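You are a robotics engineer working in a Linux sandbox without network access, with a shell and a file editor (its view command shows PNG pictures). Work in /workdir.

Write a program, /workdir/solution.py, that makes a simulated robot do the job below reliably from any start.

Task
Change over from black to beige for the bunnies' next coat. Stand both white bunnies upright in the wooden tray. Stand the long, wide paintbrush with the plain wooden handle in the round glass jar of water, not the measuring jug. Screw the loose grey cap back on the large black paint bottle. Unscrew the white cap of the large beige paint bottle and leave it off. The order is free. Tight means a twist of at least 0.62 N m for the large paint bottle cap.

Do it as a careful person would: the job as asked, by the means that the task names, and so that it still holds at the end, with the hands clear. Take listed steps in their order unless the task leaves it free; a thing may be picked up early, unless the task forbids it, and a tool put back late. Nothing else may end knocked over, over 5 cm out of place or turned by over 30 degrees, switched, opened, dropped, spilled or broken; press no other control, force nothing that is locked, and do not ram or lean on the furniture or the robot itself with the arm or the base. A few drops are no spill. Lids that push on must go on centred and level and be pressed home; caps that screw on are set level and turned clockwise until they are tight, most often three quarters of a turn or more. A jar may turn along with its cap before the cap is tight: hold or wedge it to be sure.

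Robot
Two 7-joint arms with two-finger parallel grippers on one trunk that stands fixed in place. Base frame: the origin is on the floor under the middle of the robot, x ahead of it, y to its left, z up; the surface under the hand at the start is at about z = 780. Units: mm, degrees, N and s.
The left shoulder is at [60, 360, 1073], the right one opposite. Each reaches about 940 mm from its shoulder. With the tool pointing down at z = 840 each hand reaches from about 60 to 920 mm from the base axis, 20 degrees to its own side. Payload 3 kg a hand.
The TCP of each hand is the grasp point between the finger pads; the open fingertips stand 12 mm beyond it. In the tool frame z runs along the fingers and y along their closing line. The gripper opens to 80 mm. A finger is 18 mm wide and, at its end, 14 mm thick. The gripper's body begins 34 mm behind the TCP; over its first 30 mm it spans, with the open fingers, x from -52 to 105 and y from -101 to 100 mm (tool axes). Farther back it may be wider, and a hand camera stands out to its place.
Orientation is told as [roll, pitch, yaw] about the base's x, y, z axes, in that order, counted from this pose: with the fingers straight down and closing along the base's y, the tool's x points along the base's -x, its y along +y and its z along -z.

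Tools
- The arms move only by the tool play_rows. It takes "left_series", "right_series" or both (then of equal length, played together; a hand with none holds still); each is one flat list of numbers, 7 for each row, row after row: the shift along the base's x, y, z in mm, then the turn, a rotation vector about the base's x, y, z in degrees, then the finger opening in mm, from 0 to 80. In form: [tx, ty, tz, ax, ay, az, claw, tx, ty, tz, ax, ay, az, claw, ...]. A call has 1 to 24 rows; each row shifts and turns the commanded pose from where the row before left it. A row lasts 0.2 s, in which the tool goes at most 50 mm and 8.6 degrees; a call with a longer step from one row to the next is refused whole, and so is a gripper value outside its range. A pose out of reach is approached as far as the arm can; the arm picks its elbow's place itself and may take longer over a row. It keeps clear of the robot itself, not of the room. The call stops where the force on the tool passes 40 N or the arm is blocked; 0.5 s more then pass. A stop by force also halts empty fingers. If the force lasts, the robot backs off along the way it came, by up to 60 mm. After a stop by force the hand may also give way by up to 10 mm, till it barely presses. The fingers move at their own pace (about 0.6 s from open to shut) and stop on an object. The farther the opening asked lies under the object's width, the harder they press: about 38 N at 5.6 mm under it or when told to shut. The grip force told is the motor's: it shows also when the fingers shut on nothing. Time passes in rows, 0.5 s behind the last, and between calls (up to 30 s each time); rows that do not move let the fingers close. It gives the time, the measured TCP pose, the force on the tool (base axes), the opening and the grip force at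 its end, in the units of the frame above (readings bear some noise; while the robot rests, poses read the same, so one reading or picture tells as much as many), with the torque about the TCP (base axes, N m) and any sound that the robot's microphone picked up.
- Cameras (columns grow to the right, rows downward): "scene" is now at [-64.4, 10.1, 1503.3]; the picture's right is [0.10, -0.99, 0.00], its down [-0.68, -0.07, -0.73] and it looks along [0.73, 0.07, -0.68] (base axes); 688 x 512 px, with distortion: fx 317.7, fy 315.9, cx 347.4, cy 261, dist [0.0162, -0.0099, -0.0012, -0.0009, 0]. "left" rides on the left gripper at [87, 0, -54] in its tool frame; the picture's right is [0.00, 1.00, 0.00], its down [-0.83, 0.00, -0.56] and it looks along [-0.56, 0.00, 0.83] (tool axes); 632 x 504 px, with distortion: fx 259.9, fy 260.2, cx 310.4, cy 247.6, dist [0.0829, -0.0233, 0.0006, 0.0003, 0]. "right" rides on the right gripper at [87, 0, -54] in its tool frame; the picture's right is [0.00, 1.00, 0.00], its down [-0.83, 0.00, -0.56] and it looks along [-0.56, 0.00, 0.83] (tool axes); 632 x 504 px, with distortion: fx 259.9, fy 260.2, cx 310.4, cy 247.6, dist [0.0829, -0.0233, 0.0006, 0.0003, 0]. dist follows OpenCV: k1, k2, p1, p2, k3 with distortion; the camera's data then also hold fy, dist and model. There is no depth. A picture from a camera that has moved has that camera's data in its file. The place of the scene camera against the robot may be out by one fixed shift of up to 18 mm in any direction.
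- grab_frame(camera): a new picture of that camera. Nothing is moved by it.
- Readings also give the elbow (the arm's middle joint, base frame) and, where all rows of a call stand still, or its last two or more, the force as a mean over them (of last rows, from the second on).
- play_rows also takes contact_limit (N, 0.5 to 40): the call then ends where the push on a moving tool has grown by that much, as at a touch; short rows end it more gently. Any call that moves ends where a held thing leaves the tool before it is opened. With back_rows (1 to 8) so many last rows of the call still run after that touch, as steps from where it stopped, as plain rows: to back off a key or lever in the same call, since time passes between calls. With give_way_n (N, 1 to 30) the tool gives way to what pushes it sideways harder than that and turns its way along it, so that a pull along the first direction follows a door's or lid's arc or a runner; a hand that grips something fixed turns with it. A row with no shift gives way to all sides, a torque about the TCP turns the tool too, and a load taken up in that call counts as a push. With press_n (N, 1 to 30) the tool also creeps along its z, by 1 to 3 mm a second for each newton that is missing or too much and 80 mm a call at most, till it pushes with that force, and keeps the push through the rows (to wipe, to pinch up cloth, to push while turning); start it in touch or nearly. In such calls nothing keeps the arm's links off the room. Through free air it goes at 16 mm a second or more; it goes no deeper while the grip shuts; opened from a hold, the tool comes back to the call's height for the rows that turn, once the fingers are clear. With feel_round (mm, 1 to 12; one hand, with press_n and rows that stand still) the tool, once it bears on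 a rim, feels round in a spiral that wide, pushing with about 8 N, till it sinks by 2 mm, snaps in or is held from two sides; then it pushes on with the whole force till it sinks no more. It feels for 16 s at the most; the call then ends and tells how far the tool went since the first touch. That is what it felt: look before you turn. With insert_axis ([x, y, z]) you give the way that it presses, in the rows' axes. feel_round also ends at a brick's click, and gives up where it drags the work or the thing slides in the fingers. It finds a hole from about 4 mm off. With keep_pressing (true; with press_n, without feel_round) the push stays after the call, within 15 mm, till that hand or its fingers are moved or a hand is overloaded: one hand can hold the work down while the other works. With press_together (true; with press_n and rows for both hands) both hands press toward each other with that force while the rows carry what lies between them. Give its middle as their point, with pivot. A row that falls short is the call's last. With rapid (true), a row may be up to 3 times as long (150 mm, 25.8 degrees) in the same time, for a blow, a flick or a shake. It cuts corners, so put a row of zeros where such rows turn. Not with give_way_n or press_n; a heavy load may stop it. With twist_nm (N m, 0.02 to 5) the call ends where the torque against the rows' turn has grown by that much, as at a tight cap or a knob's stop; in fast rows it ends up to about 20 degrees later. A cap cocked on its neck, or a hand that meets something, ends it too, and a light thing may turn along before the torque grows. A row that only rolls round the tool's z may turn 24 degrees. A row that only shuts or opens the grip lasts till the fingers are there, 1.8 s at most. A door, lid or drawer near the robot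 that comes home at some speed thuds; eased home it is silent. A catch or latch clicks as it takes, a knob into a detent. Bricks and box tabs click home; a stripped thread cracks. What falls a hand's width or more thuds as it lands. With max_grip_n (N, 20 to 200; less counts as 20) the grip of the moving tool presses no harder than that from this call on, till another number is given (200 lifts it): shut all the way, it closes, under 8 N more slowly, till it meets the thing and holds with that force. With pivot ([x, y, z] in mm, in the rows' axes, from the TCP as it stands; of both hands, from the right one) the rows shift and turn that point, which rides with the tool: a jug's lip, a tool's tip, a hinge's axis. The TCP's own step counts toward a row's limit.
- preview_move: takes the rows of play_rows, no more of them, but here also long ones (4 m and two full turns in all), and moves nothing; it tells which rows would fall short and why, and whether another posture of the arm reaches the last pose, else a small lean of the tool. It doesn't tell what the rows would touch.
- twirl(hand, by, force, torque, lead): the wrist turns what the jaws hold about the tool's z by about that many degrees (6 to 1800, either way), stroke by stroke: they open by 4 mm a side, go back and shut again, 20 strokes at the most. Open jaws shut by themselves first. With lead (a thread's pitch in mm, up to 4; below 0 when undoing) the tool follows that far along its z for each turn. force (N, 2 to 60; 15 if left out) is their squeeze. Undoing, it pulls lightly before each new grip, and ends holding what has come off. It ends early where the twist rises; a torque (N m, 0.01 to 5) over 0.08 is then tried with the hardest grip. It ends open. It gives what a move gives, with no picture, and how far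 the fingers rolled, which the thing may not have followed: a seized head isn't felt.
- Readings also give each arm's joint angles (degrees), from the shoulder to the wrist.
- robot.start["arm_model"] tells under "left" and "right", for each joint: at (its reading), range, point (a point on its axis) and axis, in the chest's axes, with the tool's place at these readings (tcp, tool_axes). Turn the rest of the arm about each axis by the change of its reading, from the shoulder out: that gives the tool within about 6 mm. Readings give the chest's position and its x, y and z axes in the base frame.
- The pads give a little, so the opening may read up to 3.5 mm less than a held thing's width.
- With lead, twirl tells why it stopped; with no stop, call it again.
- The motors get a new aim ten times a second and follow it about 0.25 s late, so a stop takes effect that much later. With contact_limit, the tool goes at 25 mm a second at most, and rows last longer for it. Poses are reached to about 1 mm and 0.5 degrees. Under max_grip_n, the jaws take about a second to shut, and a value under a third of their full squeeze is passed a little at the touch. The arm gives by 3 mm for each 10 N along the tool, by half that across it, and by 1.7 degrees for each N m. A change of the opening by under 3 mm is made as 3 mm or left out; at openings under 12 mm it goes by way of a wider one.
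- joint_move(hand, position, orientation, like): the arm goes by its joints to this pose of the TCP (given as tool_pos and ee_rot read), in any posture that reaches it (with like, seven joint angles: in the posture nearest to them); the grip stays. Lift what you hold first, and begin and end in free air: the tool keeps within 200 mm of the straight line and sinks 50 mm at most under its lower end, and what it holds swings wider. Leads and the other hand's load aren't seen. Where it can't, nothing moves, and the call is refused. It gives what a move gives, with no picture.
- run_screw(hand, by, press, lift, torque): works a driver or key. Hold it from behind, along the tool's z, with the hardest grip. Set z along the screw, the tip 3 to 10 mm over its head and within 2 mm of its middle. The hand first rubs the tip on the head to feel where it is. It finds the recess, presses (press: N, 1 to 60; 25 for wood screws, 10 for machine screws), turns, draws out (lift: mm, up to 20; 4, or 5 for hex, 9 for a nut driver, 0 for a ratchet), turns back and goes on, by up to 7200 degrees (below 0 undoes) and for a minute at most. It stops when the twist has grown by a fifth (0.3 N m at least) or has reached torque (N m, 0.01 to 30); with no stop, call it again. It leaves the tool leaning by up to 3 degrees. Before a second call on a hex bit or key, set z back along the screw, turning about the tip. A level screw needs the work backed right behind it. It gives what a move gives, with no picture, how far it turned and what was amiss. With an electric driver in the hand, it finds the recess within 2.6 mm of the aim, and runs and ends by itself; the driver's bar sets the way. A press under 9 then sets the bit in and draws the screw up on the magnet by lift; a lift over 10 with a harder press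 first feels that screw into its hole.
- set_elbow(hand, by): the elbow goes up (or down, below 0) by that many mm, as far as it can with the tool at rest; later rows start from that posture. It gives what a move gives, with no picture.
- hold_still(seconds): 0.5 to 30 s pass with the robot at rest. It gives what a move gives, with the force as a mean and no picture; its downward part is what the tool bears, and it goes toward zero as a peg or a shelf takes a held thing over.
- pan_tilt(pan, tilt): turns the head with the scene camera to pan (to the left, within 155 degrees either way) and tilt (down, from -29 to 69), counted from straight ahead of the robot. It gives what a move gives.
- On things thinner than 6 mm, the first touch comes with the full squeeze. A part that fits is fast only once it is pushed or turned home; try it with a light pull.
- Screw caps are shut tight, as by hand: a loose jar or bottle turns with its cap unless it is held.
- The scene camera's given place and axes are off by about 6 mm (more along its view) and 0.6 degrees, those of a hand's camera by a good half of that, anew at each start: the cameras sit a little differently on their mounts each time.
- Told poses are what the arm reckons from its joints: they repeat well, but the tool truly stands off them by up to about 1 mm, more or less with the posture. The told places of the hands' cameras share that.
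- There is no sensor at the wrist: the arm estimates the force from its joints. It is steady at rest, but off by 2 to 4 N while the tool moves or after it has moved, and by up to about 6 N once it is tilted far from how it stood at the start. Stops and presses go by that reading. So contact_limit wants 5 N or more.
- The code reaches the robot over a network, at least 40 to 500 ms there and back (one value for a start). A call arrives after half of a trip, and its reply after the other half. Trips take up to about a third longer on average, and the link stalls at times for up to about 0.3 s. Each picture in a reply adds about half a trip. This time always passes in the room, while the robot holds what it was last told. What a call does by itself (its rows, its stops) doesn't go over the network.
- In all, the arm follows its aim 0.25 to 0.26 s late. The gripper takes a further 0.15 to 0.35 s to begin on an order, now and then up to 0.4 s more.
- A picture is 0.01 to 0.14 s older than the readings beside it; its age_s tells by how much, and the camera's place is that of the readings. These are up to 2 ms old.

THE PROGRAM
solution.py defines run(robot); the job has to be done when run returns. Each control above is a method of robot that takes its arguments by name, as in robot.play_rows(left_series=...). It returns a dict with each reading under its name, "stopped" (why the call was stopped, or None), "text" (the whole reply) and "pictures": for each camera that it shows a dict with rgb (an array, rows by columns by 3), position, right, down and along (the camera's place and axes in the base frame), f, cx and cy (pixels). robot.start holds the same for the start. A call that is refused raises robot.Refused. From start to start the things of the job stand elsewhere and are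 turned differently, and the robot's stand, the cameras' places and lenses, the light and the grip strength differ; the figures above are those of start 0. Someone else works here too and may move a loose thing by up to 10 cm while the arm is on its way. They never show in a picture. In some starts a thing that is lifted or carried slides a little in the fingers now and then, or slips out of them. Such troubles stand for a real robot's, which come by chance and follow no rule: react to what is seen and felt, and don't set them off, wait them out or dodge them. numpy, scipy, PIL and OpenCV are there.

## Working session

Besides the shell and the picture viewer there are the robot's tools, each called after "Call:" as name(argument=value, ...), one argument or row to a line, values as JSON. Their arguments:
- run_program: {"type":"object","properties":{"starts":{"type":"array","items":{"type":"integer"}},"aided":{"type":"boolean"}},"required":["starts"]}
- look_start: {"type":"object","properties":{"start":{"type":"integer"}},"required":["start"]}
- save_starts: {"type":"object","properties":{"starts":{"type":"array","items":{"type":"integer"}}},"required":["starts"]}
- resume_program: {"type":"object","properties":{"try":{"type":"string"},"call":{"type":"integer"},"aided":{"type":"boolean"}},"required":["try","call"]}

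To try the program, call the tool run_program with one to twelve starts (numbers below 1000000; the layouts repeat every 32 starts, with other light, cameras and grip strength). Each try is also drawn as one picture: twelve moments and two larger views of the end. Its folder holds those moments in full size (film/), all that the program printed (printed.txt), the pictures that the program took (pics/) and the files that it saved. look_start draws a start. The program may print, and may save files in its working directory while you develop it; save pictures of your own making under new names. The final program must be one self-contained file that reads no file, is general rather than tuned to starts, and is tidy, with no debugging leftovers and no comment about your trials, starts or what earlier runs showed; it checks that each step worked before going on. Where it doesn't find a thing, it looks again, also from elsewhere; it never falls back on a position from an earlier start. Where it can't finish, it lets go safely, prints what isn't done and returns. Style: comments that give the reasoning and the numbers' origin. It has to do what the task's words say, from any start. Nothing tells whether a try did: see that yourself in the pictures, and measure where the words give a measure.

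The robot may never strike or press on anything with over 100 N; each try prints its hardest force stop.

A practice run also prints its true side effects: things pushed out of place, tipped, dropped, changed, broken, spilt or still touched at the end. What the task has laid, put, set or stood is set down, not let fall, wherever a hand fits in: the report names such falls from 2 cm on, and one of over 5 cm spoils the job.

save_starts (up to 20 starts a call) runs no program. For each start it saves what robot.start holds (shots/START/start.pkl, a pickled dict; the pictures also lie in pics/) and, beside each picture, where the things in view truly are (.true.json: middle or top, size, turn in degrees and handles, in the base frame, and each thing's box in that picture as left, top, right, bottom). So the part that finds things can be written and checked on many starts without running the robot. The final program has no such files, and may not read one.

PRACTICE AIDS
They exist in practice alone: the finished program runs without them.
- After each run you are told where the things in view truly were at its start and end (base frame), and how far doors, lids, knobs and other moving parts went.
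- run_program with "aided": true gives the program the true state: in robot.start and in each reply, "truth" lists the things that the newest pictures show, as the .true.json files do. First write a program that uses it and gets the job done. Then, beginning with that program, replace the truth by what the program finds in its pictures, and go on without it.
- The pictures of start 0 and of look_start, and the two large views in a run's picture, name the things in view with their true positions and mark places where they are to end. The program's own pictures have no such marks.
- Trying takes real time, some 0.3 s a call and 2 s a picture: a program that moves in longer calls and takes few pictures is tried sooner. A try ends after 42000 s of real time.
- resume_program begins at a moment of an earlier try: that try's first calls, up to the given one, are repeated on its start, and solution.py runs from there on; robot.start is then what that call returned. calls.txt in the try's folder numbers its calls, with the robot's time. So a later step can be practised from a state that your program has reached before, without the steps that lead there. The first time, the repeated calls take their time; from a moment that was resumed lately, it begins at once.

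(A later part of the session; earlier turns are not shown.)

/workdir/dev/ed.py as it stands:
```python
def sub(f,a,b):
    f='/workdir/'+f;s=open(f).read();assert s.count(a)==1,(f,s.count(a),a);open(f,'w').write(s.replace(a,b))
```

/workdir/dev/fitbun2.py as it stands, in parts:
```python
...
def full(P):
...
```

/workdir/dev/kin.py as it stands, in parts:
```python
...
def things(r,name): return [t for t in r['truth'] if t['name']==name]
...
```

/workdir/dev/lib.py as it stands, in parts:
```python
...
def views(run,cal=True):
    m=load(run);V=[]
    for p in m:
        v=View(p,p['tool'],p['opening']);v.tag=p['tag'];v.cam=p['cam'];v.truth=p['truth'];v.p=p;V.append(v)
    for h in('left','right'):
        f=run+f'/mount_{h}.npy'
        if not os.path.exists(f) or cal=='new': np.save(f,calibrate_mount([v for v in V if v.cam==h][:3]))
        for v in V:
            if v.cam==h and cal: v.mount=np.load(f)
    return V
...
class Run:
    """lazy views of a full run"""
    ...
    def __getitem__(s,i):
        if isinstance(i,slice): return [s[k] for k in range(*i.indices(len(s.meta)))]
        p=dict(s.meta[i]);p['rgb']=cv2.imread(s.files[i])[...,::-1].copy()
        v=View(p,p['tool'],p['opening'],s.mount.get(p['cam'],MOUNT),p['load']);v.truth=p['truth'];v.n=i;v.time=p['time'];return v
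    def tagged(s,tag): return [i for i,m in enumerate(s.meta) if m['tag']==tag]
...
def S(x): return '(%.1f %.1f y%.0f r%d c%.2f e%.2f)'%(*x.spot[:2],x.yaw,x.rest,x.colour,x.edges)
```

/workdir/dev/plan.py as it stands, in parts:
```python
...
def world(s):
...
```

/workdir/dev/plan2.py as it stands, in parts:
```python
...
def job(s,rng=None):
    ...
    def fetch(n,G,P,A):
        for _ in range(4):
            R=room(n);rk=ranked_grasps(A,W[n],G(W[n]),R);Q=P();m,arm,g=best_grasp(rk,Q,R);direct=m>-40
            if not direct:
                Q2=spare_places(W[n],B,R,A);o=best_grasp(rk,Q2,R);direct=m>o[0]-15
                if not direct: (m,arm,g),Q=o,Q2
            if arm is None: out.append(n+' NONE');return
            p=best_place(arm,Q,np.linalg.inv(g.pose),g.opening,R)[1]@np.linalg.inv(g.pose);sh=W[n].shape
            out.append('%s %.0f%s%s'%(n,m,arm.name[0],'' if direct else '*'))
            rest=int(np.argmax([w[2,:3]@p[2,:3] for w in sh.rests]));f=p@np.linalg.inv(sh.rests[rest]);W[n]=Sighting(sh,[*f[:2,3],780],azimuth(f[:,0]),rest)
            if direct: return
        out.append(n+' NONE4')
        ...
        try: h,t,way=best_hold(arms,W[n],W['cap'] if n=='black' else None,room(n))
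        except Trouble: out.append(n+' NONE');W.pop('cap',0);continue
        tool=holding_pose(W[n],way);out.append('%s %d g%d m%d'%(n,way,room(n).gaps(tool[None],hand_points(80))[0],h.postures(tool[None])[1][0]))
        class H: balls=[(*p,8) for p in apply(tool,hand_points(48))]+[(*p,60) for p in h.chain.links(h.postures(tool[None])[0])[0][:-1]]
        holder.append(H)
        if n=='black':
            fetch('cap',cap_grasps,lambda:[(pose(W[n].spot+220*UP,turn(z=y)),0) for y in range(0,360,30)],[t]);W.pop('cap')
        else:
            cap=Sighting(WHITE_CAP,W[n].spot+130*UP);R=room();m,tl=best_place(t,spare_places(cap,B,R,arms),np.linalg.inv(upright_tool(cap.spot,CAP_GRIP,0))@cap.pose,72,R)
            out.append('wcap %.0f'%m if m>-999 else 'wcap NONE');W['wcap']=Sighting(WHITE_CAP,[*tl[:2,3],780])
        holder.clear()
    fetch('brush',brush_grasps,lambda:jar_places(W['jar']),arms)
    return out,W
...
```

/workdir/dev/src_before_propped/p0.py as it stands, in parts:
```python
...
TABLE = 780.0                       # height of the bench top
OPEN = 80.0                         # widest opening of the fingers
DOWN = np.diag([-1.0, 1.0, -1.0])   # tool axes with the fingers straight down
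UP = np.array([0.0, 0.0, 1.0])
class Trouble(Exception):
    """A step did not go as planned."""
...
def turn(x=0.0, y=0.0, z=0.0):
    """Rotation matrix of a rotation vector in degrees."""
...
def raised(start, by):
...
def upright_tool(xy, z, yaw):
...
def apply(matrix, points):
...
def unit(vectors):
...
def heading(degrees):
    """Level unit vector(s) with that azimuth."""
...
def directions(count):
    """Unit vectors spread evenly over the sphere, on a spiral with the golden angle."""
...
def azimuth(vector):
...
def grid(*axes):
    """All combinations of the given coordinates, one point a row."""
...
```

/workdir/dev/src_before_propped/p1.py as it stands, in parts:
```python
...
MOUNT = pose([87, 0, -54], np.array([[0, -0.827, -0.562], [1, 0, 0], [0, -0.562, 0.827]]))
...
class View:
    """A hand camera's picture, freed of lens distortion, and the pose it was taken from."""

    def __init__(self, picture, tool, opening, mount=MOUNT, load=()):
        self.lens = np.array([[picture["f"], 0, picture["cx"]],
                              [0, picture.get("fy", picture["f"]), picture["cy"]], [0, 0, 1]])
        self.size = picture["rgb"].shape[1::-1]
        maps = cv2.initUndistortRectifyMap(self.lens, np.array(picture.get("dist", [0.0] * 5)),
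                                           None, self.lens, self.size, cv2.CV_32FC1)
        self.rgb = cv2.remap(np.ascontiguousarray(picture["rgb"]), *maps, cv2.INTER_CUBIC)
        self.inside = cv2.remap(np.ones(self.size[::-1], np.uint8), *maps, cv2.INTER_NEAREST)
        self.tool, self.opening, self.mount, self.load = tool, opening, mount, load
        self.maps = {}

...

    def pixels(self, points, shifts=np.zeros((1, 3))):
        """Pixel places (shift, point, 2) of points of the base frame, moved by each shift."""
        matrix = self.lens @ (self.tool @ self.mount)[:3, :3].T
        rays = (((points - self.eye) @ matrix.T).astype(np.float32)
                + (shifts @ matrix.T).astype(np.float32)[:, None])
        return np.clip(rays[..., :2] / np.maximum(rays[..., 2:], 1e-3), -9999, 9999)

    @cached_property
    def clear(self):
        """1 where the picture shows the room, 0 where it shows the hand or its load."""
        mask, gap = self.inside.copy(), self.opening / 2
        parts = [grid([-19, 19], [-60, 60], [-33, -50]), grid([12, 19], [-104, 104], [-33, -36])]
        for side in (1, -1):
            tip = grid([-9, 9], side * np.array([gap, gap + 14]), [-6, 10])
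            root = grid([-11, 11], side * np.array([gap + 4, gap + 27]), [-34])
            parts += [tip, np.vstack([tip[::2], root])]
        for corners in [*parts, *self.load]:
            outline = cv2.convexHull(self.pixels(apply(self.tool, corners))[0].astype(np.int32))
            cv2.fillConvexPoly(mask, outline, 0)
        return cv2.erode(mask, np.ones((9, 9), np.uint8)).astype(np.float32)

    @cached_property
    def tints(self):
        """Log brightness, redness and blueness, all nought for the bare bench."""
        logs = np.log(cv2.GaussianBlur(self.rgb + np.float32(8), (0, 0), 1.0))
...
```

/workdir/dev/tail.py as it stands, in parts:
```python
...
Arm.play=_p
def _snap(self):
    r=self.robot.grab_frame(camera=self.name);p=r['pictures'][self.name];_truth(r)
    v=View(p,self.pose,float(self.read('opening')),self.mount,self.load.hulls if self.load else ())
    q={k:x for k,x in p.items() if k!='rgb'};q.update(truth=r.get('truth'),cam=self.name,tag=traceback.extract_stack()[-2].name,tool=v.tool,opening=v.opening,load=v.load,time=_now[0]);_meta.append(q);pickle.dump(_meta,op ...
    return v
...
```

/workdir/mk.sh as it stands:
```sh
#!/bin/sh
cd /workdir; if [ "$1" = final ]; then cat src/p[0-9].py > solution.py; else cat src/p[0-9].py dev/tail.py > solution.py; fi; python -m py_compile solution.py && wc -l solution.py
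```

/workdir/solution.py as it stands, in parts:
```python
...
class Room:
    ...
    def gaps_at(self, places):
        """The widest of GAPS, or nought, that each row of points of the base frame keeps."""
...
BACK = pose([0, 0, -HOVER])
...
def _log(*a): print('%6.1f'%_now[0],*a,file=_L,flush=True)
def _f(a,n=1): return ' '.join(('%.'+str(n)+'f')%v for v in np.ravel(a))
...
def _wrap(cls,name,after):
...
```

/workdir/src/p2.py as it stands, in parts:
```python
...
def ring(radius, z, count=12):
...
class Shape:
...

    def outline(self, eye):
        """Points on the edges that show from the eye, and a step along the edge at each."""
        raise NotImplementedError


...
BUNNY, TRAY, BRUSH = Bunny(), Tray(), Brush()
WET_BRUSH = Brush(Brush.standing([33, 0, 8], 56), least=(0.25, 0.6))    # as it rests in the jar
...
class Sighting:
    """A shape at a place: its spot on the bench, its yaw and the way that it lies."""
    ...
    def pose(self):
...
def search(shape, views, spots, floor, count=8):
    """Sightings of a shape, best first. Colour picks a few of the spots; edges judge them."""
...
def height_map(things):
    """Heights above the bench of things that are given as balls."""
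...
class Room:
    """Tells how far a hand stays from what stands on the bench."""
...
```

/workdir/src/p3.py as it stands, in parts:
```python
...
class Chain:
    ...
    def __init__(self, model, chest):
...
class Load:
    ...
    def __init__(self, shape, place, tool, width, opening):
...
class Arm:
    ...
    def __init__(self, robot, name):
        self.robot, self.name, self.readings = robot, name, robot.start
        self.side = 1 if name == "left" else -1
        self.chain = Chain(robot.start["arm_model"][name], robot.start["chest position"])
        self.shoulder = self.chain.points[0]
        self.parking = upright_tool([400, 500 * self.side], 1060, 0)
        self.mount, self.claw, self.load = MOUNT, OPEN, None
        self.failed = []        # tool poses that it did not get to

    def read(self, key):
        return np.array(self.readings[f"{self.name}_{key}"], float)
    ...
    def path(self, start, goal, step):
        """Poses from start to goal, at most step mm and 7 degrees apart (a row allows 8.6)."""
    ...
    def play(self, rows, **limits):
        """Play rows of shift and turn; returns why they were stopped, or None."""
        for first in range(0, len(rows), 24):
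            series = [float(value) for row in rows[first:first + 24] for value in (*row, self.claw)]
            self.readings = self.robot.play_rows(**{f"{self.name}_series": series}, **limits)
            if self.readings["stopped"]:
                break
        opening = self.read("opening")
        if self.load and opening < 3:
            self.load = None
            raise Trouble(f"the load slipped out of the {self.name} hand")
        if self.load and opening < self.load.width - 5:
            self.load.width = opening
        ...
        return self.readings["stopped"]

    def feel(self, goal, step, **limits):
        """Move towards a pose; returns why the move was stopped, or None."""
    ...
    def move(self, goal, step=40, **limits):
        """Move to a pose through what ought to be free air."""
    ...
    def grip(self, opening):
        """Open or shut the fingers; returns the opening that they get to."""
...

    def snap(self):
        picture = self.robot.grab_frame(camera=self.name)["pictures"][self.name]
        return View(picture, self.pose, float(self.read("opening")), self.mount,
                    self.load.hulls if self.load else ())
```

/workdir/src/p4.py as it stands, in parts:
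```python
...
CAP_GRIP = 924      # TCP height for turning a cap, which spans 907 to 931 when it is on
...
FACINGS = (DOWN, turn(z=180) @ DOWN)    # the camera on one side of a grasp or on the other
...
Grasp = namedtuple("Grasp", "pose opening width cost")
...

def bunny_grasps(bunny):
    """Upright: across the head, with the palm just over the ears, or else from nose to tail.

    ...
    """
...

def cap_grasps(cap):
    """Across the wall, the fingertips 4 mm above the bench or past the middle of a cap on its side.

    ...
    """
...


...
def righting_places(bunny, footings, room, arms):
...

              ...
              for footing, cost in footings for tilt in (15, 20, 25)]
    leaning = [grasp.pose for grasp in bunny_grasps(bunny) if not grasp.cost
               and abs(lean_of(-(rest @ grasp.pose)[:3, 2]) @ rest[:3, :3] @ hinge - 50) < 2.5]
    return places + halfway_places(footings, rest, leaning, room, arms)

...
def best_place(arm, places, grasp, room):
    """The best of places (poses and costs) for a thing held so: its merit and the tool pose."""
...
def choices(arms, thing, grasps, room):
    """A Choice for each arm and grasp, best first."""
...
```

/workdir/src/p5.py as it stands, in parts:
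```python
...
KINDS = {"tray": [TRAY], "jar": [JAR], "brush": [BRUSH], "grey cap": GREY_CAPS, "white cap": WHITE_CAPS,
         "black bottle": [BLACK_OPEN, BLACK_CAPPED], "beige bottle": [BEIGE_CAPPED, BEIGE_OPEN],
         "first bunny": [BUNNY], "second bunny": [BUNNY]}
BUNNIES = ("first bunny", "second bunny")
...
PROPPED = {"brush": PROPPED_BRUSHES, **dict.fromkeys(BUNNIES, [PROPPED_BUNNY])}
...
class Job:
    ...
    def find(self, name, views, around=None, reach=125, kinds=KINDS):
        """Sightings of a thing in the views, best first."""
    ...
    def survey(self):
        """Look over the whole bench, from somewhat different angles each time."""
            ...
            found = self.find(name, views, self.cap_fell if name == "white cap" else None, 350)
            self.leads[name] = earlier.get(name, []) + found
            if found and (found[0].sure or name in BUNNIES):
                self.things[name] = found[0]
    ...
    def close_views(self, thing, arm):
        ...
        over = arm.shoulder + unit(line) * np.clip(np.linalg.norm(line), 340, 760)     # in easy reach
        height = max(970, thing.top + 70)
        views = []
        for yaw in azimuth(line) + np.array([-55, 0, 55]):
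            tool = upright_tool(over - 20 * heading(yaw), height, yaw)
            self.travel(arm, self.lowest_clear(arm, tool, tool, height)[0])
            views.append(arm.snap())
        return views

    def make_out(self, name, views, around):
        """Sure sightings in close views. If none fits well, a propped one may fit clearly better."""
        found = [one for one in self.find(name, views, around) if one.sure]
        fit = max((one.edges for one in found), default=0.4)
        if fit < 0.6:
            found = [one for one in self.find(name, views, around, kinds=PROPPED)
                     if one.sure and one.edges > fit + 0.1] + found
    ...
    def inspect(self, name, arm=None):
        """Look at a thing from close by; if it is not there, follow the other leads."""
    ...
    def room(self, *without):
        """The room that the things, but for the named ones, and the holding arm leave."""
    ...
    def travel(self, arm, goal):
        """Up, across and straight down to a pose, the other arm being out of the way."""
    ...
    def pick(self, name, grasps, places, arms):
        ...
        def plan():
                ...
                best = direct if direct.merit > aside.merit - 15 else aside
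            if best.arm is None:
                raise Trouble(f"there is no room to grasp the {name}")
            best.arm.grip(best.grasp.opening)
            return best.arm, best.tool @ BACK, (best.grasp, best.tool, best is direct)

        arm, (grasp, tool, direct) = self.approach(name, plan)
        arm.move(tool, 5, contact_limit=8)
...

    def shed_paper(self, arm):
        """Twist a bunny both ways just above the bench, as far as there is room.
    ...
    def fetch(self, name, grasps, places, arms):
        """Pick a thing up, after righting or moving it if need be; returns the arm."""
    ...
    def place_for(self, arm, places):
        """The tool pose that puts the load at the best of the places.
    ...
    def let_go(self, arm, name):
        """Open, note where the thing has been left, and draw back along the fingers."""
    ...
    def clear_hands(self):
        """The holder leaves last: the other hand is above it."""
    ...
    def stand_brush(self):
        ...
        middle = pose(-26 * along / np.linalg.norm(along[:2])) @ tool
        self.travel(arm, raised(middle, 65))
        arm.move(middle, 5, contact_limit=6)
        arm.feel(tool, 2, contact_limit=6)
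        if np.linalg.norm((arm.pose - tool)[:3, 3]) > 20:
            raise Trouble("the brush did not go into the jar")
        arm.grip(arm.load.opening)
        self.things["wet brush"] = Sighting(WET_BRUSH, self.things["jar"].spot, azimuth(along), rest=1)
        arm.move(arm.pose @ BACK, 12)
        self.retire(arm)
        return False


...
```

```bash
cd /workdir && python - <<'E'
import sys; sys.path.insert(0,'dev')
from ed import sub
sub('dev/plan2.py','best_place(arm,Q,np.linalg.inv(g.pose),g.opening,R)','best_place(arm,Q,g,R)')
sub('dev/plan2.py','np.linalg.inv(upright_tool(cap.spot,CAP_GRIP,0))@cap.pose,72,R)','Grasp(np.linalg.inv(cap.pose)@upright_tool(cap.spot,CAP_GRIP,0),72,51,0),R)')
sub('src/p2.py','''    def outline(self, eye):
        # In the space where an ellipsoid''','''    @cached_property
    def skin(self):
        """Points all over its parts, cut off flat at the base, and the normals there."""
        ways = directions(400)
        points = np.vstack(self.middles[:, None] + ways @ self.forms.transpose(0, 2, 1))
        normals = np.where(points[:, 2:] < 0, -UP, unit(np.vstack(ways @ self.inverses)))
        return np.maximum(points, [-np.inf, -np.inf, 0]), normals

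    def outline(self, eye):
        # In the space where an ellipsoid''')
s=open('src/p4.py').read()
a=s.index('def bunny_grasps');b=s.index('def cap_grasps')
s=s[:a]+'''def pinch(shape, tool):
    """The Grasp that comes of shutting the pads there, centred on what they meet.

    Its cost is the larger angle at which the squeeze bears on the two surfaces.
    """
    points, normals = apply(np.linalg.inv(tool), shape.skin[0]), shape.skin[1] @ tool[:3, :3]
    x, y, z = points.T
    between = (np.abs(x) < 9) & (np.abs(z - 2) < 7)
    if not between.any() or z.min() < -31:      # nothing there, or the palm would touch
        return Grasp(tool, OPEN, 0, 90)
    low, high = y[between].min(), y[between].max()
    ends = between & (y < low + 1), between & (y > high - 1)        # the pads give a little
    line = unit(points[ends[1]].mean(0) - points[ends[0]].mean(0))
    slant = np.degrees(np.arccos(min(1, *(abs(unit(normals[end].mean(0)) @ line) for end in ends))))
    return Grasp(tool @ pose([0, (low + high) / 2, 0]), OPEN, 3 * round((high - low) / 3), slant)


def upright_grasps():
    """Across a bunny's head, with the palm just over the ears, or else from nose to tail."""
    for facing, lean in product(FACINGS, range(-30, 31, 15)):
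        for twist, roll in product((-24, -12, 0, 12, 24), (-15, 0, 15)):
            tool = pose([-12, 0, 29], turn(z=twist) @ turn(y=lean) @ turn(x=roll) @ facing)
            yield Grasp(tool, OPEN, 26, abs(twist) / 6 + abs(lean) / 6 + abs(roll) / 3)
        # The tail is 14 mm lower than the nose; level fingers would wedge it against the bench.
        tool = pose([2, 0, 27], turn(y=14) @ turn(z=90) @ turn(y=lean) @ facing)
        yield Grasp(tool, OPEN, 56, 18 + abs(lean) / 6)


def righting_grasps(bunny):
    """Round a lying bunny's body, along the axis that it has to be turned about."""
    rest = bunny.shape.rests[bunny.rest]
    axis = np.abs(rest[2, :2]).argmin()
    middle, yaw = apply(rest, [2, 0, 21]), azimuth(rest[:, axis]) + 90
    middle[2] = max(middle[2], 18, bunny.top - bunny.spot[2] - 31)      # fingertips, palm
    for facing, lean in product(FACINGS, range(-60, 61, 5)):
        tool = pose(middle, turn(z=yaw) @ turn(y=lean) @ facing)
        yield Grasp(np.linalg.inv(rest) @ tool, OPEN, (50, 34)[axis], 0)


def freeing_grasps(bunny):
    """Any firm pinch that may get a lying bunny out of a corner, if need be above the tray's rim."""
    unrest = np.linalg.inv(bunny.shape.rests[bunny.rest])
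    for yaw, lean, height in product(range(0, 180, 15), range(-40, 41, 20), (19, 25, 32)):
        tools = [unrest @ pose(axes=turn(z=yaw)) @ pose([aside, 0, height], turn(y=lean) @ DOWN)
                 for aside in range(-18, 19, 6)]
        for tool, _, width, slant in sorted((pinch(bunny.shape, tool) for tool in tools),
                                            key=lambda grasp: grasp.cost)[:2]:
            if slant < 22 and width > 24:       # the ears and feet are too frail a hold
                yield from (Grasp(tool @ pose(axes=turn(z=spin)), OPEN, width, slant / 2 + height / 2)
                            for spin in (0, 180))


def bunny_grasps(bunny):
    """Where room is short, the fingers open less."""
    grasps = [*righting_grasps(bunny), *freeing_grasps(bunny)] if bunny.rest else upright_grasps()
    return [Grasp(tool, min(OPEN, width + slack), width, cost + extra)
            for tool, _, width, cost in grasps for slack, extra in ((30, 0), (16, 10))]


'''+s[b:]
open('src/p4.py','w').write(s)
sub('src/p4.py','''    leaning = [grasp.pose for grasp in bunny_grasps(bunny) if not grasp.cost
               and abs(''','''    leaning = [grasp.pose for grasp in righting_grasps(bunny)
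               if abs(''')
E
cd dev; cat plan.py | head -40; cat > t.py <<'E'
from plan import *
from collections import Counter
for r in (1,2,3):
    t0=time.time();g=list(freeing_grasps(Sighting(BUNNY,[0,0,780],0,r)));R=BUNNY.rests[r]
    print(r,len(g),'%.2fs'%(time.time()-t0))
    for h in(19,25,32): print('   ',h,sorted(Counter((int(round(azimuth((R@x.pose)[:3,1])))%180,x.width) for x in g if abs((R@x.pose)[2,3]-h)<1).items()))
E
python t.py
```

```text
from lib import *
from layouts import layout,named
class FakeRobot:
    def __init__(s,st): s.start=st
def world(s):
    L=layout(s);o=named(L);st=pickle.load(open(f'/workdir/shots/{s}/start.pkl','rb'))
    arms=[Arm(FakeRobot(st),h) for h in('left','right')]
    at=lambda t:[*t['centre'][:2],780]
    br=o['brush'][0];k=np.array(at(br))-[535,-306,780]
    W={'brush':Sighting(BRUSH,at(br),br['yaw']),'jar':Sighting(JAR,at(o['jar'][0])),'cap':Sighting(GREY_CAP,k+[420,-200,780]),'black':Sighting(BLACK_OPEN,k+[577,-98,780])}
    W['beige']=Sighting(BEIGE_CAPPED,at(max(o['bottles'],key=lambda t:np.linalg.norm(at(t)-W['black'].spot))))
    for i,b in enumerate(o['bunnies']): W['b%d'%i]=Sighting(BUNNY,at(b),b['yaw']+5,1 if b['tilt']>10 else 0)
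    if o['tray']: W['tray']=Sighting(TRAY,at(o['tray'][0]),o['tray'][0]['yaw'])
    elif s in TR: W['tray']=Sighting(TRAY,[*TR[s][:2],780],TR[s][2])
    class C: balls=[(*(k+[x,y,780+38-r]),r) for x,y,r in[(625,-320,36),(645,-245,36),(663,-168,36),(600,445,75)]]
    return arms,W,C
TR={}
for r in RUNS:
    t=[t for p in pickle.load(open(r+'/meta.pkl','rb')) for t in p['truth'] if t['name']=='wooden tray' and 'centre' in t][0];TR[int(r.split('start')[1])]=[*t['centre'][:2],t['yaw']]
class FB(Bench):
    def __init__(s,k):
        top=np.zeros(CELLS,np.uint8);a=cell_of(k+[230,-700,0]);b=cell_of(k+[850,800,0]);top[a[0]:b[0],a[1]:b[1]]=1;s.bare=top;s.inset=cv2.distanceTransform(top,cv2.DIST_L2,5)*CELL
if __name__=='__main__':
  for s in (map(int,sys.argv[1:]) if sys.argv[1:] else range(32)):
    arms,W,C=world(s);t0=time.time();out=[];B=FB(W['black'].spot-[577,-98,0])
    room=lambda *ex:Room(height_map([v for n,v in W.items() if n not in ex]+[C]))
    def desc(arm,tool,op,R): return '%s g%d m%d'%(arm.name[0],R.gaps(tool[None],hand_points(op))[0],arm.postures(tool[None])[1][0])
    tray=W.get('tray') or Sighting(TRAY,W['black'].spot+[-200,450,0],90)
    for n in('b0','b1'):
        R=room(n);P=spare_places(W[n],B,R) if W[n].rest else tray_places(tray,[v for m,v in W.items() if m in('b0','b1') and m!=n])
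        m,arm,g=best_grasp(arms,W[n],bunny_grasps(W[n]),P,R)
        if arm is None: out.append(n+' NONE');continue
        _,tool=best_place(arm,P,np.linalg.inv(g.pose),g.opening,R)
        p=tool@np.linalg.inv(g.pose)
        if W[n].rest: print(arm.coordinates(W[n].pose@g.pose),arm.coordinates(tool),lean_of(p[:3,2]),p[:3,3])
        out.append('%s %.0f %s'%(n,m,arm.name[0]))
        W[n]=Sighting(BUNNY,p[:3,3],azimuth(p[:3,0]))
    for n in('black','beige'):
        R=room(n,*(['cap'] if n=='beige' else []));h,t,way=best_hold(arms,W[n],W['cap'] if n=='black' else None,R);tool=holding_pose(W[n],way)
        out.append('%s %d %s'%(n,way,desc(h,tool,80,R)))
1 258 0.14s
    19 [((0, 42), 2), ((15, 45), 16), ((30, 45), 18), ((45, 45), 8), ((45, 57), 2), ((75, 51), 10), ((75, 63), 8), ((90, 45), 2), ((90, 51), 2), ((90, 63), 16), ((105, 63), 18), ((120, 57), 12), ((135, 57), 20), ((150, 60), 20), ((165, 57), 20)]
    25 [((15, 39), 2), ((15, 45), 2), ((30, 45), 2), ((45, 36), 6), ((45, 39), 4), ((60, 54), 2), ((75, 27), 8), ((75, 51), 4), ((90, 45), 10), ((90, 51), 2), ((120, 57), 8), ((135, 57), 20), ((150, 57), 4), ((150, 60), 8), ((165, 57), 2)]
    32 []
2 242 0.14s
    19 [((0, 51), 2), ((15, 57), 20), ((30, 60), 20), ((45, 57), 20), ((60, 57), 12), ((75, 54), 16), ((90, 45), 6), ((90, 54), 14), ((105, 30), 2), ((105, 54), 10), ((120, 60), 6), ((150, 42), 16), ((150, 48), 2), ((165, 42), 12), ((165, 51), 4)]
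    25 [((30, 57), 2), ((30, 60), 6), ((45, 57), 18), ((60, 51), 2), ((90, 42), 4), ((90, 45), 12), ((105, 27), 6), ((105, 30), 6), ((120, 27), 4), ((135, 36), 6), ((135, 39), 8), ((150, 39), 2), ((165, 39), 2)]
    32 [((90, 27), 2)]
3 346 0.12s
    19 [((60, 27), 4), ((60, 33), 2), ((60, 36), 2), ((75, 27), 8), ((75, 33), 4), ((90, 27), 8), ((90, 33), 6), ((105, 27), 8), ((105, 33), 2), ((105, 36), 2), ((120, 27), 4), ((150, 51), 2)]
    25 [((0, 48), 2), ((0, 63), 4), ((60, 36), 14), ((75, 27), 2), ((75, 33), 16), ((90, 27), 4), ((90, 33), 16), ((105, 36), 16), ((120, 33), 14), ((150, 51), 6)]
    32 [((0, 63), 20), ((15, 63), 20), ((30, 33), 4), ((45, 33), 20), ((60, 33), 2), ((60, 36), 18), ((75, 33), 20), ((90, 33), 18), ((105, 33), 2), ((105, 36), 16), ((120, 33), 20), ((135, 33), 12), ((150, 33), 2), ((150, 51), 6), ((165, 54), 6), ((165, 60), 4), ((165, 63), 10)]
```

```bash
cd /workdir/dev; cat > corner.py <<'E'
from plan import *
rng=np.random.default_rng(0)
def slide(b,way,ok):
    while True:
        n=Sighting(BUNNY,b.spot+way,b.yaw,b.rest)
        if not ok(apply(n.pose,BUNNY.skin[0])): return b
        b=n
def scene(mode,rng):
    while True:
        arms,W,C=world(int(rng.integers(32)))
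        if 'tray' in W: break
    T=W['tray'].pose;Ti=np.linalg.inv(T);W.pop('b0')
    mk=lambda p:Sighting(BUNNY,p,rng.uniform(0,360),int(rng.choice([0,1,1,2,2,3])))
    def inside(P):
        q=apply(Ti,P);return (np.abs(q[q[:,2]<21][:,:2])<[141,66]).all()
    if mode in('wall','corner'):
        b=slide(mk(apply(T,[rng.uniform(-80,80),0,5])),T[:3,1]*rng.choice([-1,1]),inside)
        if mode=='corner': b=slide(b,T[:3,0]*rng.choice([-1,1]),inside)
    elif mode=='outside':
        s=rng.choice([-1,1]);b=slide(mk(apply(T,[rng.uniform(-80,80),130*s,0])),-s*T[:3,1],lambda P:(np.abs(apply(Ti,P)[:,1])>75).all())
    else:
        o=W[rng.choice(['black','beige'])].spot;w=heading(rng.uniform(0,180));b=slide(mk(o+80*w),-w,lambda P:(np.linalg.norm((P-o)[:,:2],axis=1)>26).all())
    return arms,W,C,b
if __name__=='__main__':
  for mode in('wall','corner','outside','bottle'):
    out=[]
    for i in range(20):
        arms,W,C,b=scene(mode,rng)
        R=Room(height_map(list(W.values())+[C]));c=choices(arms,b,bunny_grasps(b),R)[0]
        out.append('r%d:%.0f'%(b.rest,c.merit))
    print(mode,*sorted(out))
E
time python corner.py
```

```text
wall r0:-13 r0:-3 r0:-38 r1:-12 r1:-19 r1:-24 r1:-27 r1:-7 r2:-11 r2:-12 r2:-17 r2:-18 r2:-19 r2:-20 r2:-22 r2:-27 r2:-4 r3:-13 r3:-24 r3:-41
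corner r0:-40 r0:-46 r0:-50 r0:-67 r1:-inf r1:-inf r1:-inf r1:-inf r1:-inf r1:-inf r1:-inf r2:-51 r2:-65 r2:-inf r2:-inf r2:-inf r2:-inf r2:-inf r2:-inf r3:-48
outside r0:-inf r1:-11 r1:-11 r1:-17 r1:-17 r1:-18 r1:-20 r1:-20 r1:-22 r1:-33 r1:-41 r1:-47 r2:-17 r2:-21 r2:-25 r2:-26 r2:-34 r2:-39 r3:-27 r3:-7
bottle r0:-11 r0:-24 r0:-inf r1:-12 r1:-26 r1:-28 r1:-29 r1:-60 r2:-24 r2:-26 r2:-26 r2:-inf r2:-inf r2:-inf r3:-21 r3:-31 r3:-34 r3:-35 r3:-58 r3:-inf
real	0m31.190s
user	0m31.261s
sys	0m0.112s
```

```bash
cd /workdir && python - <<'E'
import sys; sys.path.insert(0,'dev')
from ed import sub
# screens
sub('src/p1.py','def __init__(self, picture, tool, opening, mount=MOUNT, load=()):','def __init__(self, picture, tool, opening, mount, screens):')
sub('src/p1.py','self.tool, self.opening, self.mount, self.load = tool, opening, mount, load','self.tool, self.opening, self.mount, self.screens = tool, opening, mount, screens')
sub('src/p1.py','''"""1 where the picture shows the room, 0 where it shows the hand or its load."""''','''"""1 where the picture shows the room, 0 where the hand or one of the screens hides it."""''')
sub('src/p1.py','''        for corners in [*parts, *self.load]:
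            outline = cv2.convexHull(self.pixels(apply(self.tool, corners))[0].astype(np.int32))
            cv2.fillConvexPoly(mask, outline, 0)''','''        for corners in [apply(self.tool, part) for part in parts] + self.screens:
            cv2.fillConvexPoly(mask, cv2.convexHull(self.pixels(corners)[0].astype(np.int32)), 0)''')
sub('src/p3.py','''    def snap(self):
        picture = self.robot.grab_frame(camera=self.name)["pictures"][self.name]
        return View(picture, self.pose, float(self.read("opening")), self.mount,
                    self.load.hulls if self.load else ())''','''    def snap(self, screens=()):
        """A View that leaves out the load and the screens, which are clouds of points."""
        picture = self.robot.grab_frame(camera=self.name)["pictures"][self.name]
        load = [apply(self.pose, hull) for hull in self.load.hulls] if self.load else []
        return View(picture, self.pose, float(self.read("opening")), self.mount, [*load, *screens])''')
sub('src/p3.py','''        self.failed = []        # tool poses that it did not get to
''','''        self.failed = []        # tool poses that it did not get to
        self.lost = None        # a sighting under the place where it last lost a load
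''')
sub('src/p3.py','''        if self.load and opening < 3:
            self.load = None
''','''        if self.load and opening < 3:
            self.lost = Sighting(self.load.shape, [*(self.pose @ self.load.pose)[:2, 3], TABLE])
            self.load = None
''')
sub('src/p5.py','''            self.leads[name] = earlier.get(name, []) + found
''','''            lost = [arm.lost for arm in self.arms
                    if arm.lost and arm.lost.shape in KINDS[name] + PROPPED.get(name, [])]
            self.leads[name] = earlier.get(name, []) + lost + found
''')
sub('src/p5.py','''        height = max(970, thing.top + 70)
        views = []
''','''        height, views = max(970, thing.top + 70), []
        screens = [bottle.spot + np.vstack([ring(26, 60), ring(26, 150)])
                   for name, bottle in self.things.items() if "bottle" in name and thing.top < bottle.top - 60]
''')
sub('src/p5.py','''            views.append(arm.snap())
        return views

    def make_out(self, name, views, around):
        """Sure sightings in close views. If none fits well, a propped one may fit clearly better."""
        found = [one for one in self.find(name, views, around) if one.sure]
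        fit = max((one.edges for one in found), default=0.4)
        if fit < 0.6:
''','''            views.append(arm.snap(screens))
        return views

    def make_out(self, name, views, around):
        """Sure sightings in close views. After a mishap, a propped one may fit clearly better."""
        found = [one for one in self.find(name, views, around) if one.sure]
        fit = max((one.edges for one in found), default=0.4)
        if self.surveys > 1:
''')
sub('src/p5.py','''        self.travel(arm, raised(middle, 65))
        arm.move(middle, 5, contact_limit=6)
        arm.feel(tool, 2, contact_limit=6)
        if np.linalg.norm((arm.pose - tool)[:3, 3]) > 20:
            raise Trouble("the brush did not go into the jar")
        arm.grip(arm.load.opening)
        self.things["wet brush"] = Sighting(WET_BRUSH, self.things["jar"].spot, azimuth(along), rest=1)
''','''        try:
            self.travel(arm, raised(middle, 65))
            arm.move(middle, 5, contact_limit=6)
            arm.feel(tool, 2, contact_limit=6)
            if np.linalg.norm((arm.pose - tool)[:3, 3]) > 20:
                raise Trouble("the brush did not go into the jar")
            arm.grip(arm.load.opening)
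        finally:
            if not arm.load:        # let go or lost, it may stand in the jar now
                self.things["wet brush"] = Sighting(WET_BRUSH, self.things["jar"].spot, azimuth(along), 1)
''')
sub('dev/tail.py','def _snap(self):','def _snap(self,screens=()):')
sub('dev/tail.py','self.mount,self.load.hulls if self.load else ())','self.mount,[*screens,*([apply(self.pose,h) for h in self.load.hulls] if self.load else [])])')
sub('dev/tail.py','load=v.load','screens=v.screens')
sub('dev/lib.py',"v=View(p,p['tool'],p['opening']);","v=View(p,p['tool'],p['opening'],MOUNT,[]);")
sub('dev/lib.py',"MOUNT),p['load']);","MOUNT),p['screens'] if 'screens' in p else [apply(p['tool'],h) for h in p['load']]);")
E
cd dev; cat > t.py <<'E'
from lib import *
R=Run('038_start183');V=R[132:135]
for v in V: v.screens=[np.array([376,-72,780])+np.vstack([ring(26,60),ring(26,150)])]
steps=np.arange(-125,126,5);spots=np.array([371,-6])+grid(steps,steps)
print([S(s) for s in search(BUNNY,V,spots,lambda s:np.full(len(s),TABLE),4)])
E
python t.py
```

```text
['(389.5 -24.5 y26 r2 c0.64 e0.72)', '(394.8 -80.5 y234 r1 c0.21 e0.36)']
```

```bash
cd /workdir && python - <<'E'
import sys; sys.path.insert(0,'dev')
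from ed import sub
sub('src/p5.py','''            if best.arm is None:
                raise Trouble(f"there is no room to grasp the {name}")
''','''            if best.arm is None:
                around = np.vstack([ring(radius, 0, 24) for radius in range(30, 71, 8)])
                free = room.gaps_at((thing.spot + around + 9 * UP)[:, None])
                self.drag(name, 35 * unit(free @ around), arms)
                raise Trouble(f"there was no room to grasp the {name}")
''')
sub('src/p5.py','''    def shed_paper(self, arm):''','''    def drag(self, name, shift, arms):
        """Draw a thing along under the tips of the shut fingers, if they can get at it."""
        thing = self.things[name]
        tools = [upright_tool(thing.spot, thing.top + 16, yaw) @ pose(axes=turn(y=lean))
                 for yaw, lean in product(range(0, 360, 30), (0, -25, 25))]
        touches = [Grasp(np.linalg.inv(thing.pose) @ tool, 0, 0, 0) for tool in tools]
        merit, arm, _, tool = choices(arms, thing, touches, self.room(name))[0]
        if merit > -np.inf:
            arm.grip(0)
            self.travel(arm, tool @ BACK)
            arm.move(tool, 5, contact_limit=8)
            arm.feel(raised(tool, -18), 1, contact_limit=5)
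            arm.feel(pose(shift) @ arm.pose, 2, press_n=6)
            arm.feel(arm.pose @ BACK, 12)

    def shed_paper(self, arm):''')
E
cat > dev/inject_corner.py <<'E'

_MAXT,_MAXS=10,2500
_real=_run
_wrap(Job,'drag',lambda r,s,n,sh,a:_log('dragged',n,_f(sh,0)))
class _P:
    def __init__(s,r,st): s.r,s.start=r,st
    def __getattr__(s,k): return getattr(s.r,k)
def _run(robot):
    rng=np.random.default_rng(int(abs(sum(robot.start['left_tool_pos'])*10+robot.start['pictures']['left']['f']*100)))
    job=Job(robot);job.survey()
    try:
        tray=job.inspect('tray');bottle=job.inspect('beige bottle')
        for name in BUNNIES:
            job.inspect(name)
            if name==BUNNIES[0]:
                sx,sy=rng.choice([-1,1],2);at=apply(tray.pose,[70*sx,0,14]);to=apply(tray.pose,[124*sx,49*sy,0])
            else:
                ws=heading(rng.uniform(30,200,30));w=ws[job.room().gaps_at((bottle.spot+95*ws)[:,None]+ring(40,5)).argmax()]
                at=bottle.spot+95*w+9*UP;to=bottle.spot+45*w
            tilt=turn(x=rng.choice([-42,42]))
            places=[(pose(at+8*UP,turn(z=y)@tilt),rng.uniform(0,8)) for y in range(0,360,30)]
            tilt=turn(y=rng.choice([-50,55]))
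            places+=[(pose(at+10*UP,turn(z=y)@tilt),rng.uniform(0,8)) for y in range(0,360,30)]
            arm=job.fetch(name,bunny_grasps,lambda:places,job.arms)
            job.travel(arm,job.place_for(arm,places));job.let_go(arm,name)
            for k in range(2):
                b=job.inspect(name);_log('want',_f(to,0));job.drag(name,(to-b.spot)*[1,1,0],job.arms);job.clear_hands()
    except Trouble as e: print('inject:',e)
    job.clear_hands();_log('INJECTED')
    Job.close_black=Job.open_beige=Job.stand_brush=lambda s:True
    _real(_P(robot,{**robot.start,**robot.hold_still(seconds=0.5)}))
E
./mk.sh && cat dev/inject_corner.py >> solution.py; cd dev; python plan2.py 0 32 | cut -c1-150
```

```text
1845 solution.py
0 b0 -12l | b1 -11l | black 75 g24 m37 | cap -3r | beige -82 g24 m27 | wcap -13 | brush -30r
1 b0 -4l | b1 -8l | black 75 g24 m37 | cap -0r | beige -75 g24 m27 | wcap -14 | brush -7r
2 b0 0l | b1 -5l | black 75 g24 m43 | cap -3r | beige 82 g24 m33 | wcap -12 | brush -7r
3 b0 -10l | b1 -9l | black 75 g24 m37 | cap -3r | beige 75 g24 m39 | wcap -7 | brush -7r
4 b0 -2l | b1 -1l | black 75 g24 m34 | cap 0r | beige 82 g24 m39 | wcap -11 | brush -13r
5 b0 -9l | b1 -17l* | b1 -11l | black 75 g24 m39 | cap -1r | beige 67 g24 m24 | wcap -15 | brush -7r
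6 b0 -5l | b1 -3l | black 75 g24 m40 | cap 0r | beige -82 g24 m44 | wcap -18 | brush -21r
7 b0 -4l | b1 -4l | black 67 g12 m44 | cap -3r | beige 82 g12 m42 | wcap -7 | brush -7r
8 b0 -19l | b1 -5l | black 75 g24 m38 | cap -1r | beige -52 g9 m26 | wcap -10 | brush -7r
9 b0 -4l | b1 -9l | black 75 g24 m40 | cap -1r | beige 82 g24 m41 | wcap -8 | brush -7r
10 b0 -7l | b1 -12l | black 75 g24 m37 | cap -0r | beige -82 g24 m38 | wcap -9 | brush -7r
11 b0 -2l | b1 -8l | black 75 g24 m38 | cap -16r | beige 82 g24 m42 | wcap -10 | brush -10r
12 b0 -7l | b1 -9l | black 75 g24 m35 | cap -4r | beige -75 g24 m22 | wcap -11 | brush -7r
13 b0 -4l | b1 -10l | black 67 g24 m41 | cap 0r | beige 82 g24 m43 | wcap -7 | brush -7r
14 b0 -14l | b1 -5l | black 75 g24 m39 | cap 0r | beige -82 g24 m39 | wcap -20 | brush -7r
15 b0 -4l | b1 -2l | black 75 g24 m39 | cap 0r | beige -82 g9 m47 | wcap -7 | brush -7r
16 b0 -3l | b1 -12l | black 75 g24 m42 | cap -3r | beige -82 g24 m28 | wcap -18 | brush -7r
17 b0 -18l | b1 -2l | black 75 g24 m36 | cap 0r | beige 82 g24 m37 | wcap -12 | brush -7r
18 b0 -7l | b1 -9l | black 75 g24 m35 | cap -4r | beige -75 g24 m25 | wcap -13 | brush -7r
19 b0 -3l | b1 -5l | black 75 g24 m39 | cap -1r | beige 82 g24 m43 | wcap -10 | brush -7r
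20 b0 -0l | b1 -2l | black 75 g24 m39 | cap -1r | beige 82 g24 m39 | wcap -9 | brush -7r
21 b0 -3l | b1 -13l | black 67 g24 m43 | cap -0r | beige -112 g24 m28 | wcap -21 | brush -7r
22 b0 -3l | b1 -4l | black 75 g24 m42 | cap -3r | beige -82 g24 m35 | wcap -13 | brush -27r
23 b0 -8l | b1 -9l | black 75 g24 m37 | cap -3r | beige 82 g24 m35 | wcap -11 | brush -7r
24 b0 0l | b1 -4l | black 75 g24 m26 | cap 0r | beige -82 g18 m33 | wcap -8 | brush -7r
25 b0 -3l | b1 -2l | black 75 g24 m36 | cap 0r | beige 82 g24 m42 | wcap -8 | brush -27r
26 b0 -5l | b1 -11l | black 75 g24 m41 | cap -0r | beige -60 g24 m12 | wcap -9 | brush -7r
27 b0 -1l | b1 -2l | black 75 g24 m26 | cap 0r | beige -82 g24 m44 | wcap -8 | brush -7r
28 b0 -7l | b1 -9l | black 75 g24 m39 | cap -1r | beige -82 g24 m35 | wcap -13 | brush -7r
29 b0 -7l | b1 -9l | black 75 g24 m37 | cap -3r | beige 82 g24 m29 | wcap -11 | brush -7r
30 b0 -9l | b1 -5l | black 60 g18 m38 | cap -7r | beige 82 g24 m46 | wcap -7 | brush -10r
31 b0 -1l | b1 -11l | black 75 g24 m41 | cap -0r | beige -82 g24 m41 | wcap -11 | brush -8r
```

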